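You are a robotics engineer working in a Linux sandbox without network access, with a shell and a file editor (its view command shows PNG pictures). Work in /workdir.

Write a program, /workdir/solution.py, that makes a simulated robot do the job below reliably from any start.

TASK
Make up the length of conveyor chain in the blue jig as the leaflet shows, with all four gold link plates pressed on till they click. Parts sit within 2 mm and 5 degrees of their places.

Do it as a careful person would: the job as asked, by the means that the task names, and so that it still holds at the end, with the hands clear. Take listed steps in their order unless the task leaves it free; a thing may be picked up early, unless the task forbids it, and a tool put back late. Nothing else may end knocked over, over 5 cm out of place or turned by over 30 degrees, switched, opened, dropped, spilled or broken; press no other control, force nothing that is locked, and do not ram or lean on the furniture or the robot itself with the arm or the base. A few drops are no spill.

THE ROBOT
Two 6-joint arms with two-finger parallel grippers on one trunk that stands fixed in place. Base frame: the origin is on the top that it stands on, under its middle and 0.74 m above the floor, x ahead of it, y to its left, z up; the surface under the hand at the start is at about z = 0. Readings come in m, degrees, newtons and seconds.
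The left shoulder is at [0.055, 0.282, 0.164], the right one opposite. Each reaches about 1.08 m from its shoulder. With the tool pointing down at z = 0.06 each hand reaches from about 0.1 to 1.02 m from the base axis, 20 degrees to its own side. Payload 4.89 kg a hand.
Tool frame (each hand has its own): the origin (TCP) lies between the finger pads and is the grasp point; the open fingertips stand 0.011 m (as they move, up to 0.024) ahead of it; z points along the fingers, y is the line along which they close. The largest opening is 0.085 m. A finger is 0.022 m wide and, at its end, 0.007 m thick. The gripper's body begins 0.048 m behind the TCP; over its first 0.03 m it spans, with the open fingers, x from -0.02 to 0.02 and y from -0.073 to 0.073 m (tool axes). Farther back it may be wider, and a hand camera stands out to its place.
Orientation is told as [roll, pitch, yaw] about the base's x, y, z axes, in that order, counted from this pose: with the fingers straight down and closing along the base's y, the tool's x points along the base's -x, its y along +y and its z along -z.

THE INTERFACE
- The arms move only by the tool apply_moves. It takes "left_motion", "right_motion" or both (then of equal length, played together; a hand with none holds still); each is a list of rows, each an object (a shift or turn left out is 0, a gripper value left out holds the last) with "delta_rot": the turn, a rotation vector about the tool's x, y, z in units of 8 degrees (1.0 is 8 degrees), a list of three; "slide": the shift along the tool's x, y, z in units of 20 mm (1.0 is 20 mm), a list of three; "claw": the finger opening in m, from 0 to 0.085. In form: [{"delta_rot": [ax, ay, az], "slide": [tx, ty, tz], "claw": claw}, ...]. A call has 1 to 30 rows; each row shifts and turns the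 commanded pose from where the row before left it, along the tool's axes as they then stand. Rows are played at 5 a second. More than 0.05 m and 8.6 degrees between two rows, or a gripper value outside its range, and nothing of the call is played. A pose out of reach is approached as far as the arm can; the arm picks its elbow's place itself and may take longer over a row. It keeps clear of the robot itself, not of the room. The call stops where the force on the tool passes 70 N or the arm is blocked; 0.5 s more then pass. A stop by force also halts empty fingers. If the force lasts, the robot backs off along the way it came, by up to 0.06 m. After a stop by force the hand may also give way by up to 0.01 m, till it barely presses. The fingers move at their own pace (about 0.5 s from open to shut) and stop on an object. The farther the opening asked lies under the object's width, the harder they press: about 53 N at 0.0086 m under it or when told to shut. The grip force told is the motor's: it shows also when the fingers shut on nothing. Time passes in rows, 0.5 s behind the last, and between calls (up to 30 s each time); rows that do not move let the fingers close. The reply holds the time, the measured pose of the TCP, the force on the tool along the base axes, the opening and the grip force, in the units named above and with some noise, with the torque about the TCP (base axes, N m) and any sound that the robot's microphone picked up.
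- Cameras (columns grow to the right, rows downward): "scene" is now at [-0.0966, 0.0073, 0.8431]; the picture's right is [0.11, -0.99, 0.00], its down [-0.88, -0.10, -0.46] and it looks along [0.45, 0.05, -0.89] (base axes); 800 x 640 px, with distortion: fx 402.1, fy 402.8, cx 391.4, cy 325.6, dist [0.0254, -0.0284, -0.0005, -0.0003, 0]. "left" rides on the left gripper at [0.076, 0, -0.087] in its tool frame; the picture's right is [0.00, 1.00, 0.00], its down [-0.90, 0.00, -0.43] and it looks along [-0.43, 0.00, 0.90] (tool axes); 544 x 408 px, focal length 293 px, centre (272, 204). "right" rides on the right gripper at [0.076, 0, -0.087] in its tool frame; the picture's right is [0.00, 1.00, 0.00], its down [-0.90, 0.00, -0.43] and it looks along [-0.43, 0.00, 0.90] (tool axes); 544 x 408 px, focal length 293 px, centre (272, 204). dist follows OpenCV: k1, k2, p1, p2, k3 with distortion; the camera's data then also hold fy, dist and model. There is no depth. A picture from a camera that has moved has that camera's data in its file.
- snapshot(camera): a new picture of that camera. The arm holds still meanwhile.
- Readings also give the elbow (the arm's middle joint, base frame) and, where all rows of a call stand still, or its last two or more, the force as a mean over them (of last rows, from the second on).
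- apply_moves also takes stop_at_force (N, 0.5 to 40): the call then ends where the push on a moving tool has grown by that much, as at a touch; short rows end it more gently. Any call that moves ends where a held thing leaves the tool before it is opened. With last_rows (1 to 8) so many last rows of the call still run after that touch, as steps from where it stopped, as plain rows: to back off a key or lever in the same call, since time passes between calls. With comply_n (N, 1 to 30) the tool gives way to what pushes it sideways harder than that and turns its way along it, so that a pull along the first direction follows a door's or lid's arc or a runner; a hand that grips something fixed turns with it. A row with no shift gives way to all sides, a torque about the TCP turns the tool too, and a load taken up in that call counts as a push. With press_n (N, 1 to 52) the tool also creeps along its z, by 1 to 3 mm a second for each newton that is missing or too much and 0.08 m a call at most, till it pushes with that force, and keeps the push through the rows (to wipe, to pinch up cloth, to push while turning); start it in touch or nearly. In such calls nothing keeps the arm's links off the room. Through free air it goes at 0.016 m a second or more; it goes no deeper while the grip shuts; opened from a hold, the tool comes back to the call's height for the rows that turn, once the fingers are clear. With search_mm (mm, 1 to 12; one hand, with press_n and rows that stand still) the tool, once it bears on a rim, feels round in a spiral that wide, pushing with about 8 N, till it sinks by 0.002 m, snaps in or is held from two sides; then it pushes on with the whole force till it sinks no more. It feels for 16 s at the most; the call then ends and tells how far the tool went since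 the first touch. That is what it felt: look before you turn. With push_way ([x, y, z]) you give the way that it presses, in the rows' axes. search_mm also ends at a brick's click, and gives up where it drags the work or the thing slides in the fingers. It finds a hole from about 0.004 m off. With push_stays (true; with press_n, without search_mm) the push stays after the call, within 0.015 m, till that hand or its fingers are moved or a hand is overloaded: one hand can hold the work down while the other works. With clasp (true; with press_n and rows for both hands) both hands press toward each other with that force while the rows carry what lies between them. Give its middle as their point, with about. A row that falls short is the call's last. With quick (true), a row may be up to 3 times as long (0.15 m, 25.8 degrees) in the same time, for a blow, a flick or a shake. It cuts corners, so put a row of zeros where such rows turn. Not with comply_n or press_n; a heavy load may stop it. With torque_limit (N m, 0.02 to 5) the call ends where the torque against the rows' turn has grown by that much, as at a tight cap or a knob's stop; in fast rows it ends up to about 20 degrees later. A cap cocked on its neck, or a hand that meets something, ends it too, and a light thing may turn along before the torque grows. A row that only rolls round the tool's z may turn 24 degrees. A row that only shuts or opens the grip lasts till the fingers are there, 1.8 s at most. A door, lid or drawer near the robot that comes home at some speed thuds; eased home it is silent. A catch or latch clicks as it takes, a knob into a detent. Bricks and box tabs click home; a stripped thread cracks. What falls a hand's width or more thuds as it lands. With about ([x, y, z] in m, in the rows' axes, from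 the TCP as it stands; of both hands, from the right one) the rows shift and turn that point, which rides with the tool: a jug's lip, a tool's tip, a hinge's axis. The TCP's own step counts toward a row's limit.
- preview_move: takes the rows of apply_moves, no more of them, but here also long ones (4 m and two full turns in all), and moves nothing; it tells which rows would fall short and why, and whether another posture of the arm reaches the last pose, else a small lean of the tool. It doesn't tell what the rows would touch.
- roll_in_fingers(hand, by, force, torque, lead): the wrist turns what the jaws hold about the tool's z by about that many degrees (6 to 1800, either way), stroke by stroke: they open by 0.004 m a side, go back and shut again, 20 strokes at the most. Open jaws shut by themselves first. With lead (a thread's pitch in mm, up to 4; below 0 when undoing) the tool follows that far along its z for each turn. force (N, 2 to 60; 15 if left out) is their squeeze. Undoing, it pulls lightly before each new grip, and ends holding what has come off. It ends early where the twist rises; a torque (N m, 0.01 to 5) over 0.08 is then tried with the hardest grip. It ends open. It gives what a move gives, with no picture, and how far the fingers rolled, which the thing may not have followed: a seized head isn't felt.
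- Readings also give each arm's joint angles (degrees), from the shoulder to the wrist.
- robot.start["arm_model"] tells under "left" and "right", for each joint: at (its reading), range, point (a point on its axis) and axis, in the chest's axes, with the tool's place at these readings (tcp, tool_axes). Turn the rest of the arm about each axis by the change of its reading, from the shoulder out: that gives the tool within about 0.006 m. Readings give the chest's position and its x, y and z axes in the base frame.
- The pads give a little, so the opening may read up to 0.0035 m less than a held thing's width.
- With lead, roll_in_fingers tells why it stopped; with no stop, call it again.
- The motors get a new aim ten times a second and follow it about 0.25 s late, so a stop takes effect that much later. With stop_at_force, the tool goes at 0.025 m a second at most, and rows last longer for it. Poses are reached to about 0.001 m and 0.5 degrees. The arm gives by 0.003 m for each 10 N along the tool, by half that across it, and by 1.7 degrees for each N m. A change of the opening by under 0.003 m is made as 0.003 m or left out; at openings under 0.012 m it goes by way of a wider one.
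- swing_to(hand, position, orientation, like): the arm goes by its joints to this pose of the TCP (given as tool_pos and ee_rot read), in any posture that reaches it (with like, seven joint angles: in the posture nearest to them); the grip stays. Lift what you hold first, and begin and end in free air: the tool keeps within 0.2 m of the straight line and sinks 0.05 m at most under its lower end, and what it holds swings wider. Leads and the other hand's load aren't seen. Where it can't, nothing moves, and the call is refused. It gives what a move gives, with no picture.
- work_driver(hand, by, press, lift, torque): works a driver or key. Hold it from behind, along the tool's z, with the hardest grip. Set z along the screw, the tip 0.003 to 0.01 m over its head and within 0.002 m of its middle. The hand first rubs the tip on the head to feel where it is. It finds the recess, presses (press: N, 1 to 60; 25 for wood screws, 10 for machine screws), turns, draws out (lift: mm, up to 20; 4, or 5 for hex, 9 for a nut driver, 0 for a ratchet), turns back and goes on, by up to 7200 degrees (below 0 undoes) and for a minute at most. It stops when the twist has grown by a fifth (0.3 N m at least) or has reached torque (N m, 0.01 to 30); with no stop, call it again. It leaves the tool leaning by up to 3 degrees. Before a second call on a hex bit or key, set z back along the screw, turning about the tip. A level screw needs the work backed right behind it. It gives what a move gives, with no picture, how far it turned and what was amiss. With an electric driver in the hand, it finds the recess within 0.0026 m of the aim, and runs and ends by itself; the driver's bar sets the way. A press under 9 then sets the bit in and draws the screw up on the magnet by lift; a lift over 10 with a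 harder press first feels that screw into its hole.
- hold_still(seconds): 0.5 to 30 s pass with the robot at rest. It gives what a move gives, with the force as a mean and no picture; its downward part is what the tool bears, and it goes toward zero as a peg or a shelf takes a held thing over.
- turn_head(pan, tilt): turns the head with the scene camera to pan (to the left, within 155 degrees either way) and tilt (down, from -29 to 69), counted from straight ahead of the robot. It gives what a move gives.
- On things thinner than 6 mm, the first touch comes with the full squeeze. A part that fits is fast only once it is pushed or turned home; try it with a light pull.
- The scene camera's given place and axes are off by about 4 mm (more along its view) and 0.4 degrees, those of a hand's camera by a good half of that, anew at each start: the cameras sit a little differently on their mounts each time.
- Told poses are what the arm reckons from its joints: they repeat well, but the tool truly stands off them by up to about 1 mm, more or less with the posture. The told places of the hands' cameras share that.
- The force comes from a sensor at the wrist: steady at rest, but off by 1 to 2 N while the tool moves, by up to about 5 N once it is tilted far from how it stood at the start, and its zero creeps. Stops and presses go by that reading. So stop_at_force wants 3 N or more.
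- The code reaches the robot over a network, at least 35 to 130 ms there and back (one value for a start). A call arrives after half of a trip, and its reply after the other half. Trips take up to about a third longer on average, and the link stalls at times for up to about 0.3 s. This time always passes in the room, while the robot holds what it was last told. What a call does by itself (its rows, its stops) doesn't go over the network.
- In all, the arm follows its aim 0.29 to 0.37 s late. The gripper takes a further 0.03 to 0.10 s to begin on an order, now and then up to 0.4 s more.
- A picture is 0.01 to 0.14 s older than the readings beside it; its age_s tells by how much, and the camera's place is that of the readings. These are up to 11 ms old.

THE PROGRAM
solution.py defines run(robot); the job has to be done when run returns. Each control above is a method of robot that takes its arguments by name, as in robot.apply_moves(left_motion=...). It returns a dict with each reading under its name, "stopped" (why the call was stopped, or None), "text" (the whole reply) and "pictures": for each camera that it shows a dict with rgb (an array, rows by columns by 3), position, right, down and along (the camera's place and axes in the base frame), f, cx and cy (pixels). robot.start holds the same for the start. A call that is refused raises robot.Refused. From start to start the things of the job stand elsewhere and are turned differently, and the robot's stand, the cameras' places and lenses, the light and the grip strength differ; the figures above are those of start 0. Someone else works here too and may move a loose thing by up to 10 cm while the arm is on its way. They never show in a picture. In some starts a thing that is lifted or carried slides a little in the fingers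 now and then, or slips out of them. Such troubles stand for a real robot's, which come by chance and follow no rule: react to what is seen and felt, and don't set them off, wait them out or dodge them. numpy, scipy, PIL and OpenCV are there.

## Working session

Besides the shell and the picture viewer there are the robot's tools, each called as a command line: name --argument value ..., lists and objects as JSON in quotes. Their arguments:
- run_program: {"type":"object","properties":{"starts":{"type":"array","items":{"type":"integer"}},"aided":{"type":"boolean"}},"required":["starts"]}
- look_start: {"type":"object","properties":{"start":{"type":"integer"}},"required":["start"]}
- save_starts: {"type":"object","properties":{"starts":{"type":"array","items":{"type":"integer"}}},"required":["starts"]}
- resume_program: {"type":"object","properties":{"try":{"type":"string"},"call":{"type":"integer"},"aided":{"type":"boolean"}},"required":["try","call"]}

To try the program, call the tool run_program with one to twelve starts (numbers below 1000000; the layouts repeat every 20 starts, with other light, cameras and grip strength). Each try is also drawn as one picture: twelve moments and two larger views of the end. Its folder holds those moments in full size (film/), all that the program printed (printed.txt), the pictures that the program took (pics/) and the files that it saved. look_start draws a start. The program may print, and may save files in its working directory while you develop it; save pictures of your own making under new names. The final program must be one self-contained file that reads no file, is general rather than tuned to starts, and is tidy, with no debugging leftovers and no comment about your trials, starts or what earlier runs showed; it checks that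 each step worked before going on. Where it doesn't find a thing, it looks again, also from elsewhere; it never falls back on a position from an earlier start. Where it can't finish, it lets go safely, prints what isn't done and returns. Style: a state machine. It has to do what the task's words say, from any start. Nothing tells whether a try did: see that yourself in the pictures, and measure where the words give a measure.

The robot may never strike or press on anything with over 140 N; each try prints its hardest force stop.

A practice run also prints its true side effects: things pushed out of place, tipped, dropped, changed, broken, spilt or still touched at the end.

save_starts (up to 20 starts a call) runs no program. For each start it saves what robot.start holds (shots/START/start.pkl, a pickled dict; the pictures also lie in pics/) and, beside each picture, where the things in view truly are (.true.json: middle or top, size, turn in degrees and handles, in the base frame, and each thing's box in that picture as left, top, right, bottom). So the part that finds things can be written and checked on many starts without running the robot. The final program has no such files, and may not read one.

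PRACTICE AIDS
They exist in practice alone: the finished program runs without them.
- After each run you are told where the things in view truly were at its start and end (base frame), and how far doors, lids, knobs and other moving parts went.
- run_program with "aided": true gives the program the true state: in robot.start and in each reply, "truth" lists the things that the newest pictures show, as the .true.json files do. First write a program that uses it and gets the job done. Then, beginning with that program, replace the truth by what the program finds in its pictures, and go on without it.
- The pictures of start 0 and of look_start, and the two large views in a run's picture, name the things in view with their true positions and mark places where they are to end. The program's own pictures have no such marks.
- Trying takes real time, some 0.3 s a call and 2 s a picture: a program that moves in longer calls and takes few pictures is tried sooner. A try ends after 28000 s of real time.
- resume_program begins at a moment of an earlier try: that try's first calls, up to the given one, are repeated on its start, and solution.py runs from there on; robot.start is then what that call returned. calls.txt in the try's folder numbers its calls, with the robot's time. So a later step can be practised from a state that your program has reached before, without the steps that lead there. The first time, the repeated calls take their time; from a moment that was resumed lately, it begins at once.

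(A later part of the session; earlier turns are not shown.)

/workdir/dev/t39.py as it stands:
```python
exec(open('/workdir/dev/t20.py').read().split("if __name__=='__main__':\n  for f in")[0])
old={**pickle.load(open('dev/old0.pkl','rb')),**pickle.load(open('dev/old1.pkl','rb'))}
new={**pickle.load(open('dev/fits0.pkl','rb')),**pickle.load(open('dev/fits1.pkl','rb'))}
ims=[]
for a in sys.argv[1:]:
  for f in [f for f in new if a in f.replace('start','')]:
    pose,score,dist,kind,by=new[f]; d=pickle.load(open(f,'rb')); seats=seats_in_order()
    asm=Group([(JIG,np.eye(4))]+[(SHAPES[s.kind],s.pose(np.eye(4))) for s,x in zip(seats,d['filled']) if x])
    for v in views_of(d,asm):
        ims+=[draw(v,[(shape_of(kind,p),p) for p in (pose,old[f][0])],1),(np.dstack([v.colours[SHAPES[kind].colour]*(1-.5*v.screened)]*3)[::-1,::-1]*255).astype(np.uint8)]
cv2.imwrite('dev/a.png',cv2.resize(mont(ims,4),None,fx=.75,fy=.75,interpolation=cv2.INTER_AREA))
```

View /workdir/dev/a.png

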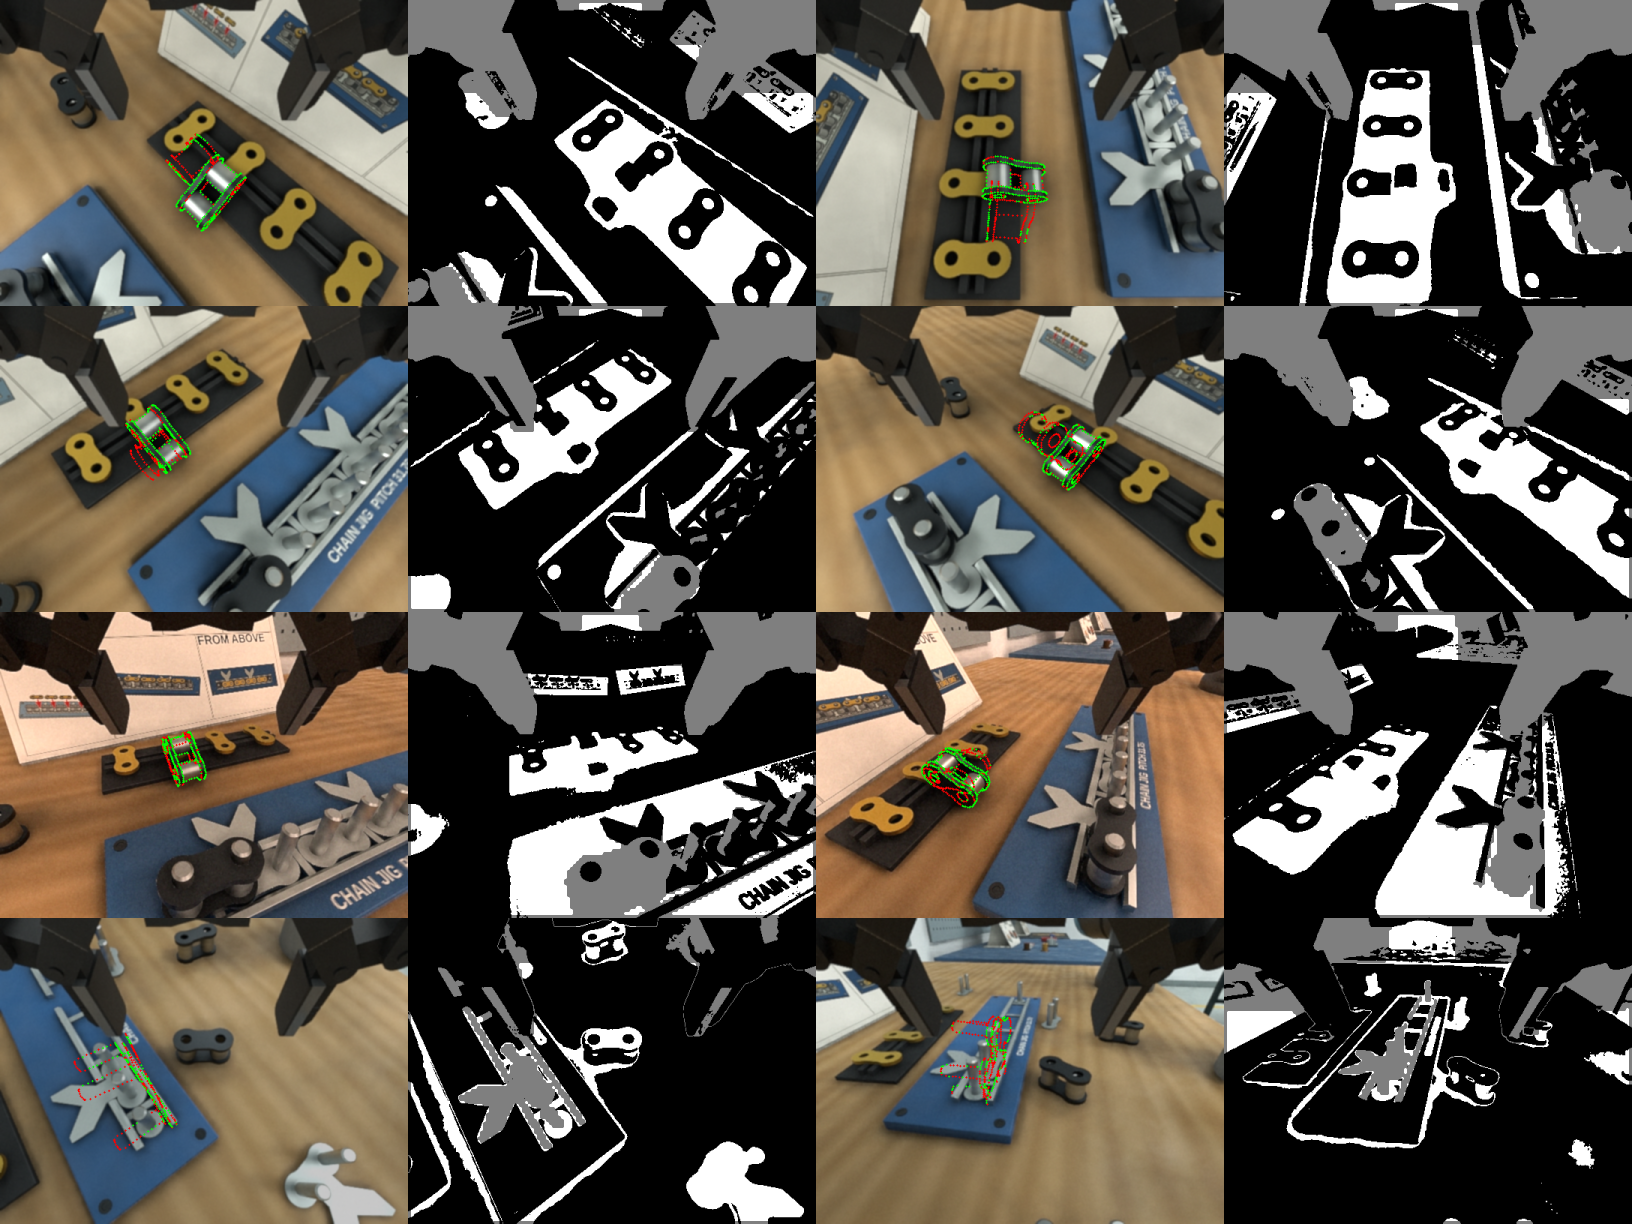

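```bash
cd /workdir; sleep 120; wc -l dev/o?.txt; cp dev/o1.txt dev/o1_tint.txt; cp dev/o2.txt dev/o2_tint.txt; cp dev/fits0.pkl dev/tint0.pkl; cp dev/fits1.pkl dev/tint1.pkl; python dev/t39.py 034_13/s145 034_13/s111 036_13/s132 036_13/s159
```

```text
  72 dev/o1.txt
  75 dev/o2.txt
 147 total
```

View /workdir/dev/a.png

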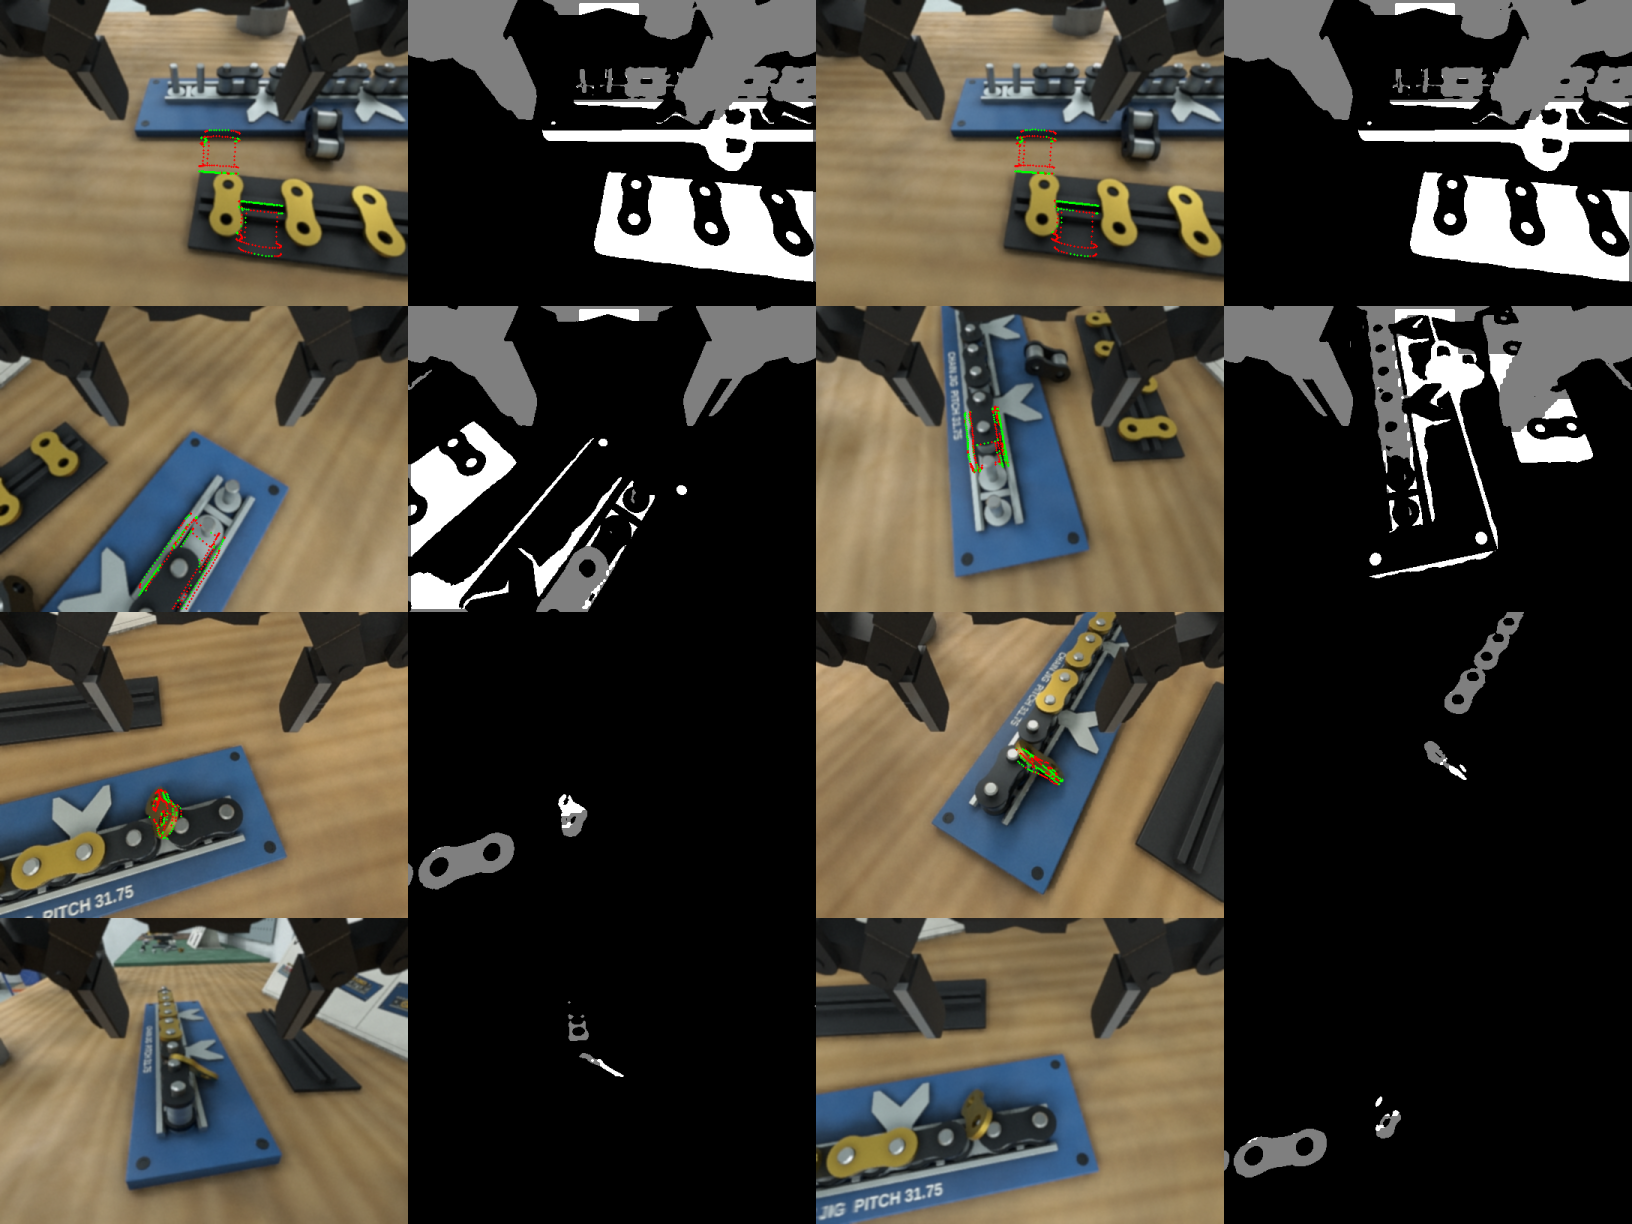

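```bash
cd /workdir; ls; ls dev | head -100; cmp solution.py dev/final_v2.py && echo same; wc -l src/*.py; diff -r src dev/src_bak3 | head -400
```

```text
__pycache__
dev
pics
runs
shots
solution.py
src
start0
a.png
b.png
ba_jig.pkl
ba_jig.py
ba_parts.py
base.py
build.sh
c.png
core.py
dbg.py
dm.py
drop.sh
edge.py
ev.py
final.sh
final_v1.py
final_v2.py
fits0.pkl
fits1.pkl
from.sh
geo.py
he.pkl
he.py
m0.png
m1.png
m2.png
m_d.py
m_depth.py
m_drop.py
m_from.py
m_near.py
m_p.py
m_probe.py
m_r.py
m_rest.py
m_see.py
m_survey.py
m_x.py
mont.py
near.sh
o1.txt
o1_tint.txt
o2.txt
o2_tint.txt
old0.pkl
old1.pkl
p200.pkl
params.py
show.py
src_bak1
src_bak2
src_bak3
st.py
sub.py
t1.py
t10.py
t11.py
t12.py
t13.py
t14.py
t15.py
t16.py
t17.py
t18.py
t19.py
t2.py
t20.py
t21.py
t22.py
t23.py
t24.py
t25.py
t26.py
t27.py
t28.py
t29.py
t3.py
t30.py
t31.py
t32.py
t33.py
t34.py
t35.py
t36.py
t37.py
t38.py
t39.py
t4.py
t5.py
t6.py
t7.py
t8.py
t9.py
tint0.pkl
tint1.pkl
same
  287 src/10_geometry.py
  256 src/20_vision.py
  156 src/30_scene.py
  247 src/40_arm.py
  111 src/45_cell.py
  122 src/50_grips.py
  186 src/60_measure.py
  158 src/65_plans.py
  452 src/70_job.py
 1975 total
diff -r src/10_geometry.py dev/src_bak3/10_geometry.py
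133,139d132
< def link_core(z, fork=False):
<     """Points well inside a chain plate, at the height z (mm)."""
<     lines = [circle(-15.875, 0, 8.8), circle(15.875, 0, 8.8), [(0, -8), (0, 8)]]
<     lines += [[(side * 5, 12), (side * 5, 28), (side * 21, 52)] for side in (-1, 1) if fork]
<     return np.vstack([trace(line, z, 6)[:, :3] for line in lines])
< 
< 
170,171c163
<     """A rigid thing as sharp edges, upright rods (x, y, radius, z0, z1 in mm) and solid prisms.
<     The points of its core show its colour."""
---
>     """A rigid thing as sharp edges, upright rods (x, y, radius, z0, z1 in mm) and solid prisms."""
173c165
<     def __init__(self, edges=(), rods=(), prisms=(), colour=None, core=()):
---
>     def __init__(self, edges=(), rods=(), prisms=(), colour="steel"):
175d166
<         self.core = np.vstack(core) if core else np.zeros((0, 3))
208c199
<     colour = None
---
>     colour = "mixed"
232,233c223
<                  [(x, 0, 4.76, 4, 39.2) for x in pins], [Prism(outline, 0, 4)], "steel",
<                  [link_core(2, fork), *((x * MM, 0, z * MM) for x in pins for z in range(8, 40, 4))])
---
>                  [(x, 0, 4.76, 4, 39.2) for x in pins], [Prism(outline, 0, 4)])
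241c231
<                  [Prism(outline, 0, 4.5), Prism(outline, top - 4.5, top)], "black", [link_core(2), link_core(top - 2)])
---
>                  [Prism(outline, 0, 4.5), Prism(outline, top - 4.5, top)], "black")
247c237
<     return Shape([trace(outline, z) for z in faces] + holes, (), [Prism(outline, 0, 4)], "gold", [link_core(2)])
---
>     return Shape([trace(outline, z) for z in faces] + holes, (), [Prism(outline, 0, 4)], "gold")
264c254
<     return Shape(edges, (), [Prism(base, 0, 11.5), *posts, *(Prism(rail, 12, 18.6) for rail in rails)])
---
>     return Shape(edges, (), [Prism(base, 0, 11.5), *posts, *(Prism(rail, 12, 18.6) for rail in rails)], "mixed")
diff -r src/20_vision.py dev/src_bak3/20_vision.py
145,150c145,148
<         """For each colour of part, where the picture shows it. Gold is yellower than wood ever is; steel
<         is not as blue as the jig, and colder than the wood or, where it mirrors that, darker."""
<         (red, green, blue), value = cv2.split(self.image + 6), self.image.max(2)
<         value, warmth = value / np.percentile(value, 70), np.log(red / blue / np.percentile(red / blue, 85))
<         return {"gold": opened(green > 1.73 * blue, 3), "black": value < 0.65,
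<                 "steel": (warmth > -0.95) & ((warmth < -0.15) | (value < 0.7)) & (value > 0.45)}
---
>         """For each colour of part, where the picture may show it: gold is yellower than wood ever is."""
>         (_, green, blue), value = cv2.split(self.image + 6), self.image.max(2)
>         return {"gold": grown(opened(green > 1.73 * blue, 3), 5),
>                 "black": grown(value < 0.65 * np.percentile(value, 70), 5)}
153,154c151,152
<         """Whether much of the shape lies where the picture has another colour."""
<         points = carry(pose, shape.core)
---
>         """Whether much of the shape's outline lies where the picture has another colour."""
>         points = carry(pose, shape.sharp[:, :3])
156,164c154
<         return grown(self.colours[shape.colour], 5)[rows, columns].sum() < 0.6 * len(rows)
< 
<     @cached_property
<     def screened(self):
<         """Where the picture shows those screens that stand higher than the jig's base."""
<         pixels = np.dstack(np.meshgrid(*(np.arange(1.5, size, 4) for size in self.size)))
<         ahead = carry(self.pose, np.dstack([(pixels - self.centre) / self.focal, np.ones(pixels.shape[:2])]))
<         free = self.shows(self.dropped(ahead, JIG_TOP + MM).reshape(-1, 3)).reshape(pixels.shape[:2])
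<         return cv2.resize(np.float32(~free), self.size) > 0.5
---
>         return shape.colour in self.colours and self.colours[shape.colour][rows, columns].sum() < 0.6 * len(rows)
188c178
<         return edges * (known == 0)
---
>         return (np.dstack([edges.real, edges.imag]) * (known == 0)[..., None]).astype(np.float32)
190,192c180,183
<     def slider(self, values, middle, reach, span, cell):
<         """A function that sums the pixels' weighted values over some points, as these slide over the table
<         by up to `reach` cells. The picture is laid flat at several levels, and each point reads its own."""
---
>     def matcher(self, shape, middle, reach, cell):
>         """A function that tells how well a pose matches as it slides over the table by up to `reach`
>         cells. The picture's edges are laid flat at several levels, and each point is matched at its own."""
>         span = int(np.linalg.norm(shape.sharp[:, :3], axis=1).max() * 2 / cell) + 8
194,195c185,186
<         blur = 0.8 * cell * self.focal[0] / np.linalg.norm(middle - self.eye)
<         values = cv2.GaussianBlur(np.float32(np.dstack([values.real, values.imag])), (0, 0), blur)
---
>         edges = self.fresh_edges * np.atleast_3d(np.float32(0.25 + 0.75 * self.colours.get(shape.colour, 1)))
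>         edges = cv2.GaussianBlur(edges, (0, 0), 0.8 * cell * self.focal[0] / np.linalg.norm(middle - self.eye))
200c191
<             flat = cv2.remap(values, pixels, None, cv2.INTER_LINEAR).view(np.complex64)[..., 0]
---
>             flat = cv2.remap(edges, pixels, None, cv2.INTER_LINEAR).view(np.complex64)[..., 0]
203,219d193
<         def slide(spots, weights):
<             levels, weights = np.round(spots[:, 2] / LAYER) * LAYER, weights.astype(np.complex64)
<             cells = np.round((self.dropped(spots, levels[:, None]) - middle)[:, :2] / cell).astype(int) + span
<             columns, rows = np.clip(cells, 0, 2 * span).T
<             return sum(np.tensordot(weights[at], windows(level)[rows[at], columns[at]], 1).real
<                        for level in np.unique(levels) for at in [levels == level])
< 
<         return slide
< 
<     def matcher(self, shape, middle, reach, cell, tinted):
<         """A function that tells how well a pose matches as it slides over the table: by its edges and,
<         if `tinted`, by its colour too."""
<         grid = middle, reach, int(np.linalg.norm(shape.sharp[:, :3], axis=1).max() * 2 / cell) + 8, cell
<         likely = grown(self.colours[shape.colour], 5) if shape.colour in ("gold", "black") else 1
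<         by_edges = self.slider(self.fresh_edges * (0.25 + 0.75 * likely), *grid)
<         by_colour = tinted and self.slider(self.colours[shape.colour] * (1 - 0.5 * self.screened), *grid)
< 
225,229c199,204
<             weights = -(unit(self.project(ahead) - self.project(spots)) @ (1, -1j)) ** 2
<             found = by_edges(spots, weights / (len(spots) + 10 * MM / cell))
<             if tinted:
<                 found += by_colour(carry(pose, shape.core), np.full(len(shape.core), 1 / len(shape.core)))
<             return found
---
>             weights = -(unit(self.project(ahead) - self.project(spots)) @ (1, -1j)).astype(np.complex64) ** 2
>             levels = np.round(spots[:, 2] / LAYER) * LAYER
>             cells = np.round((self.dropped(spots, levels[:, None]) - middle)[:, :2] / cell).astype(int) + span
>             columns, rows = np.clip(cells, 0, 2 * span).T
>             return sum(np.tensordot(weights[at], windows(level)[rows[at], columns[at]], 1).real
>                        for level in np.unique(levels) for at in [levels == level]) / (len(spots) + 10 * MM / cell)
245c220
< def sweep(views, shape, guesses, radius, keep, cell=MM, tinted=False):
---
> def sweep(views, shape, guesses, radius, keep, cell=MM):
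248c223
<     matchers = [view.matcher(shape, guesses[0][:3, 3], reach, cell, tinted) for view in views]
---
>     matchers = [view.matcher(shape, guesses[0][:3, 3], reach, cell) for view in views]
diff -r src/60_measure.py dev/src_bak3/60_measure.py
85d84
< ATTITUDES = {"carrier link": 3000, "pin link": 2000, "roller link": 1500, "link plate": 1000}
123,127c122,125
<     if any(view.off_colour(SHAPES[kind], pose) for view in views):
<         return Fit(pose, 0.0, 0)
<     fits = [view.fit(shape_of(kind, pose), pose, (0.3, 0.3, 0.1, 0.1, 0.1, 0.1), reaches=(1.5,)) for view in views]
<     score = min(weighed(view, kind, fit, floor).score for view, fit in zip(views, fits))
<     return Fit(facing(kind, pose), score, sum(fit.count for fit in fits))
---
>     fits = (view.fit(shape_of(kind, pose), pose, (0.3, 0.3, 0.1, 0.1, 0.1, 0.1), reaches=(1.5,)) for view in views)
>     worst = min((weighed(view, kind, fit, floor) for view, fit in zip(views, fits)), key=lambda fit: fit.score)
>     off_colour = any(view.off_colour(SHAPES[kind], pose) for view in views)
>     return Fit(facing(kind, pose), 0.0 if off_colour else worst.score, worst.count)
132,141c130,134
<     or the plate rest, then in random attitudes with its lowest point near one of the levels."""
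<     shape, chance = TUMBLED_SHAPES[kind], np.random.default_rng()
<     middle = shape.core.mean(0)
< 
<     def laid(level, up, turn):
<         return frame((0, 0, floor + level), (0, 0, turn)) @ resting(kind, up)
< 
<     def likely(poses, keep):
<         poses = [shifted(pose, *(lead.spot - carry(pose, middle)[:2])) for pose in poses]
<         return sweep(views, shape, poses, lead.radius, keep, 2 * MM, tinted=True)
---
>     or the plate rest, then in any attitude with its lowest point near one of the levels."""
>     def likely(some_views, ups, level, step, keep):
>         guesses = [frame((*lead.spot, floor + level), (0, 0, turn)) @ rest
>                    for rest in [resting(kind, up) for up in ups] for turn in range(0, 360, step)]
>         return sweep(some_views, TUMBLED_SHAPES[kind], guesses, lead.radius, keep, 2 * MM)
144,151c137,141
<         yield likely([laid(level, up, turn) for turn in range(0, 360, 5)], 8)
<     for level in levels:
<         poses = [laid(level + chance.uniform(-0.008, 0.008), unit(chance.normal(size=3)), chance.uniform(0, 360))
<                  for _ in range(ATTITUDES[kind])]
<         for spread in (8, 4):
<             poses = [pose @ frame(middle) @ twist(spread * chance.normal(0, (0.4, 0.4, 0.4, 1, 1, 1))) @ frame(-middle)
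<                      for pose in likely(poses, 16) for _ in range(30)]
<         yield likely(poses, 12)
---
>         yield likely(views, [up], level, 5, 8)
>     rolls = range(0, {"carrier link": 331, "pin link": 181}.get(kind, 91), 30)
>     ups = [frame(rpy=(roll, pitch, 0))[2, :3] for roll in rolls for pitch in (0, -24, 24, -55, 55)]
>     for level, some_views in product(levels, (views, views[:1], views[1:])):
>         yield likely(some_views, ups, level, 12, 16)
155,156c145
<     """The best fit of a part that lies near the lead in any way at all, but not in a seat that is `taken`.
<     A plate fits as well with its pins hidden behind it, so the side that explains more edges is taken."""
---
>     """The best fit of a part that lies near the lead in any way at all, but not in a seat that is `taken`."""
170,173c159
<     if SHAPES[kind].colour != "steel":
<         return best
<     pins_reversed = refit(best.pose @ frame((0, 0, PLATE_THICK), (0, 180, 0)))
<     return max(best, pins_reversed, key=lambda fit: (fit.score - 0.4) * fit.count)
---
>     return best
```

```bash
cd /workdir; cat dev/t37.py; cat dev/o1_tint.txt | tail -80; cat dev/o2_tint.txt | tail -80; ps aux | grep python | head
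```

```text
exec(open('/workdir/dev/t20.py').read().split("if __name__=='__main__':\n  for f in")[0])
old={**pickle.load(open('dev/old0.pkl','rb')),**pickle.load(open('dev/old1.pkl','rb'))}
for i in range(5): old[f'runs/900_x/s{i:03d}.pkl']=(None,.3,1,'carrier link',1)
part=int(sys.argv[1]); out={}
fs=sorted(old,reverse=True)
if len(sys.argv)>2: fs=[f for f in fs if any(a in f for a in sys.argv[2:])]
for f in fs[part::2]:
    d,fit,there,ok,t=run_case(f)
    mid=carry(fit.pose,np.mean([g(TUMBLED_SHAPES[d['kind']].sharp[:,:3],0) for g in (np.min,np.max)],0))
    dist=min([np.linalg.norm(mid-x['centre']) for x in d['truth'] if x['name']==d['kind']] or [1])
    out[f]=(fit.pose,fit.score,dist,d['kind'],d['by'])
    print(f[5:].replace('start','').replace('.pkl',''),d['kind'][:3],int(d['by']),f"{dist*1000:.0f} {fit.score:.2f} {t:.0f} was {old[f][2]*1000:.0f} {old[f][1]:.2f}",'there' if there else '-',flush=True)
    pickle.dump(out,open(f'dev/fits{part}.pkl','wb'))
900_x/s004 car 1 0 0.67 86 was 1000 0.30 there
900_x/s002 car 1 8 0.31 97 was 1000 0.30 there
900_x/s000 car 1 0 0.77 37 was 1000 0.30 there
042_9/s042 pin 1 1 0.81 8 was 1 0.81 there
042_5/s080 rol 0 1 0.91 5 was 1 0.90 there
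042_5/s039 pin 1 0 0.72 32 was 0 0.72 there
042_14/s118 rol 1 1 0.80 8 was 1 0.79 there
042_14/s097 rol 1 1 0.76 13 was 1 0.76 there
042_14/s060 rol 1 217 0.33 47 was 196 0.50 -
042_14/s021 car 0 1 0.74 3 was 1 0.73 there
042_14/s014 car 1 130 0.49 137 was 117 0.49 -
042_1/s068 rol 0 1 0.80 5 was 1 0.80 there
040_13/s020 lin 1 0 0.97 2 was 0 0.97 there
040_13/s012 lin 1 1 0.96 2 was 1 0.96 there
039_7/s121 rol 0 1 0.72 16 was 1 0.72 there
039_7/s105 rol 1 2 0.70 55 was 2 0.70 there
039_7/s084 rol 0 1 0.82 9 was 1 0.83 there
039_7/s077 rol 1 16 0.34 59 was 1 0.71 there
039_7/s070 rol 0 31 0.32 24 was 1 0.70 there
039_7/s046 pin 0 1 0.75 6 was 2 0.75 there
039_7/s018 car 0 1 0.84 32 was 1 0.84 there
039_2/s131 lin 1 1 0.96 2 was 1 0.96 there
039_2/s106 lin 1 1 0.96 2 was 1 0.96 there
039_2/s050 pin 1 1 0.87 4 was 1 0.87 there
039_2/s043 pin 0 1 0.80 3 was 1 0.80 there
039_2/s021 car 0 1 0.71 42 was 2 0.71 there
039_2/s014 car 0 274 0.32 50 was 255 0.55 -
039_13/s149 lin 1 5 0.17 25 was 266 0.00 there
039_13/s143 lin 1 0 0.97 2 was 0 0.97 there
039_13/s137 lin 1 4 0.24 31 was 266 0.00 -
039_13/s131 lin 1 0 0.54 30 was 266 0.00 there
039_13/s124 lin 1 1 0.96 2 was 1 0.96 there
039_13/s118 lin 1 15 0.35 22 was 266 0.00 there
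039_13/s112 lin 1 1 0.95 2 was 1 0.95 there
039_13/s089 lin 1 1 0.96 3 was 1 0.96 there
039_13/s064 rol 0 1 0.68 40 was 1 0.68 there
036_7/s129 lin 1 313 0.00 27 was 59 0.21 -
036_7/s094 lin 1 1 0.95 2 was 1 0.95 there
036_7/s046 pin 0 1 0.71 32 was 1 0.71 there
036_7/s018 car 0 1 0.87 3 was 1 0.87 there
036_2/s117 rol 0 0 0.71 39 was 0 0.71 there
036_2/s109 rol 0 1 0.74 4 was 1 0.75 there
036_2/s101 rol 0 1 0.75 5 was 1 0.75 there
036_2/s093 rol 0 0 0.74 5 was 0 0.74 there
036_2/s085 rol 0 0 0.75 6 was 0 0.75 there
036_2/s077 rol 0 0 0.74 6 was 0 0.75 there
036_2/s069 rol 0 0 0.84 4 was 0 0.84 there
036_2/s045 pin 0 0 0.69 37 was 0 0.69 there
036_2/s031 car 0 66 0.27 44 was 80 0.27 -
036_2/s014 car 0 267 0.00 60 was 251 0.61 -
036_13/s165 lin 1 19 0.33 27 was 266 0.00 -
036_13/s159 lin 1 266 0.00 26 was 266 0.00 there
036_13/s153 lin 1 19 0.37 37 was 13 0.48 -
036_13/s147 lin 1 12 0.49 43 was 266 0.00 -
036_13/s141 lin 1 3 0.60 38 was 266 0.00 there
036_13/s135 lin 1 15 0.39 37 was 23 0.47 -
036_13/s100 lin 1 1 0.80 16 was 3 0.37 there
036_13/s094 lin 1 1 0.85 12 was 1 0.86 there
036_13/s058 rol 0 0 0.67 44 was 0 0.67 there
036_13/s050 rol 0 1 0.73 8 was 1 0.72 there
034_9/s107 lin 1 1 0.98 5 was 1 0.98 there
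034_9/s048 rol 0 1 0.72 6 was 1 0.72 there
034_13/s145 rol 0 136 0.68 35 was 130 0.58 -
034_13/s139 rol 1 1 0.69 79 was 1 0.69 there
034_13/s133 rol 1 40 0.35 56 was 40 0.31 -
034_13/s127 rol 1 49 0.45 73 was 36 0.40 -
034_13/s120 rol 1 18 0.52 77 was 41 0.51 -
034_13/s114 rol 1 3 0.28 40 was 15 0.26 -
034_13/s108 rol 0 93 0.26 25 was 98 0.35 -
034_13/s095 rol 0 1 0.74 17 was 1 0.73 there
034_13/s075 rol 1 1 0.82 7 was 1 0.82 there
034_13/s069 rol 1 1 0.77 7 was 1 0.77 there
900_x/s003 car 1 0 0.80 34 was 1000 0.30 there
900_x/s001 car 1 0 0.77 32 was 1000 0.30 there
042_9/s058 rol 1 0 0.69 70 was 0 0.69 there
042_9/s026 pin 1 0 0.82 7 was 0 0.82 there
042_5/s061 rol 1 1 0.75 13 was 1 0.75 there
042_5/s024 car 1 140 0.38 128 was 139 0.39 -
042_14/s103 rol 1 1 0.80 9 was 1 0.80 there
042_14/s090 rol 1 1 0.85 25 was 1 0.85 there
042_14/s039 pin 1 2 0.79 19 was 2 0.80 there
042_14/s017 car 0 1 0.80 8 was 1 0.80 there
042_1/s080 lin 1 0 0.94 3 was 0 0.94 there
042_1/s026 pin 1 0 0.82 10 was 0 0.82 there
040_13/s016 lin 1 1 0.96 2 was 1 0.96 there
039_7/s125 rol 0 1 0.83 5 was 1 0.83 there
039_7/s109 rol 0 2 0.71 30 was 2 0.71 there
039_7/s094 rol 0 147 0.26 27 was 128 0.34 -
039_7/s080 rol 0 1 0.76 20 was 1 0.76 there
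039_7/s073 rol 1 37 0.43 75 was 1 0.66 there
039_7/s058 rol 0 2 0.77 4 was 2 0.78 there
039_7/s036 pin 1 1 0.79 2 was 1 0.79 there
039_7/s014 car 0 1 0.83 5 was 1 0.83 there
039_2/s116 lin 1 1 0.90 2 was 1 0.90 there
039_2/s054 pin 0 1 0.78 4 was 1 0.78 there
039_2/s047 pin 0 1 0.63 30 was 1 0.63 there
039_2/s033 car 1 1 0.87 4 was 1 0.87 there
039_2/s018 car 0 74 0.35 54 was 100 0.40 -
039_13/s152 lin 1 0 0.43 34 was 13 0.32 -
039_13/s146 lin 1 0 0.95 3 was 0 0.95 there
039_13/s140 lin 1 1 0.96 3 was 1 0.96 there
039_13/s134 lin 1 1 0.37 26 was 266 0.00 -
039_13/s127 lin 1 1 0.93 2 was 1 0.93 there
039_13/s121 lin 1 0 0.94 3 was 0 0.95 there
039_13/s115 lin 1 0 0.91 3 was 0 0.91 there
039_13/s092 lin 1 1 0.57 37 was 5 0.21 there
039_13/s086 lin 1 1 0.95 2 was 1 0.95 there
039_13/s060 rol 0 1 0.76 7 was 1 0.77 there
036_7/s126 lin 1 29 0.33 27 was 313 0.00 -
036_7/s058 rol 0 2 0.77 5 was 2 0.77 there
036_7/s036 pin 1 1 0.80 3 was 1 0.79 there
036_7/s014 car 0 1 0.83 4 was 1 0.83 there
036_2/s113 rol 0 0 0.75 4 was 0 0.75 there
036_2/s105 rol 0 0 0.74 4 was 0 0.74 there
036_2/s097 rol 0 1 0.73 4 was 0 0.73 there
036_2/s089 rol 0 0 0.75 4 was 0 0.75 there
036_2/s081 rol 0 0 0.75 5 was 0 0.75 there
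036_2/s073 rol 0 0 0.73 6 was 0 0.73 there
036_2/s057 pin 0 0 0.82 3 was 0 0.83 there
036_2/s034 car 1 35 0.41 102 was 31 0.36 there
036_2/s018 car 0 52 0.38 57 was 53 0.41 -
036_13/s168 lin 1 1 0.90 15 was 1 0.90 there
036_13/s162 lin 1 10 0.30 27 was 16 0.10 -
036_13/s156 lin 1 8 0.32 31 was 266 0.00 -
036_13/s150 lin 1 0 0.85 10 was 0 0.83 there
036_13/s144 lin 1 9 0.27 28 was 27 0.12 -
036_13/s138 lin 1 13 0.28 43 was 266 0.00 -
036_13/s132 lin 1 10 0.37 38 was 8 0.42 there
036_13/s097 lin 1 3 0.54 31 was 12 0.34 there
036_13/s070 rol 0 1 0.76 11 was 1 0.76 there
036_13/s054 rol 0 1 0.69 29 was 1 0.70 there
036_13/s026 pin 0 2 0.82 3 was 2 0.82 there
034_9/s094 lin 1 1 0.97 2 was 1 0.97 there
034_9/s014 car 1 0 0.92 8 was 0 0.92 there
034_13/s142 rol 1 23 0.42 68 was 29 0.35 -
034_13/s136 rol 1 54 0.44 57 was 57 0.39 -
034_13/s130 rol 1 1 0.85 8 was 1 0.86 there
034_13/s124 rol 1 52 0.30 56 was 261 0.00 -
034_13/s117 rol 1 58 0.38 46 was 26 0.40 -
034_13/s111 rol 1 13 0.50 85 was 21 0.56 -
034_13/s105 rol 0 127 0.28 24 was 136 0.33 -
034_13/s078 rol 1 1 0.75 7 was 1 0.75 there
034_13/s072 rol 1 1 0.69 85 was 1 0.69 there
034_13/s066 rol 0 1 0.85 9 was 1 0.85 there
034_13/s060 rol 1 1 0.59 75 was 1 0.60 there
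034_13/s054 rol 0 1 0.86 10 was 1 0.86 there
034_13/s026 pin 0 1 0.79 4 was 1 0.80 there
agent    11666  0.0  0.0   4320  2640 ?        S    03:08   0:00 grep python
```

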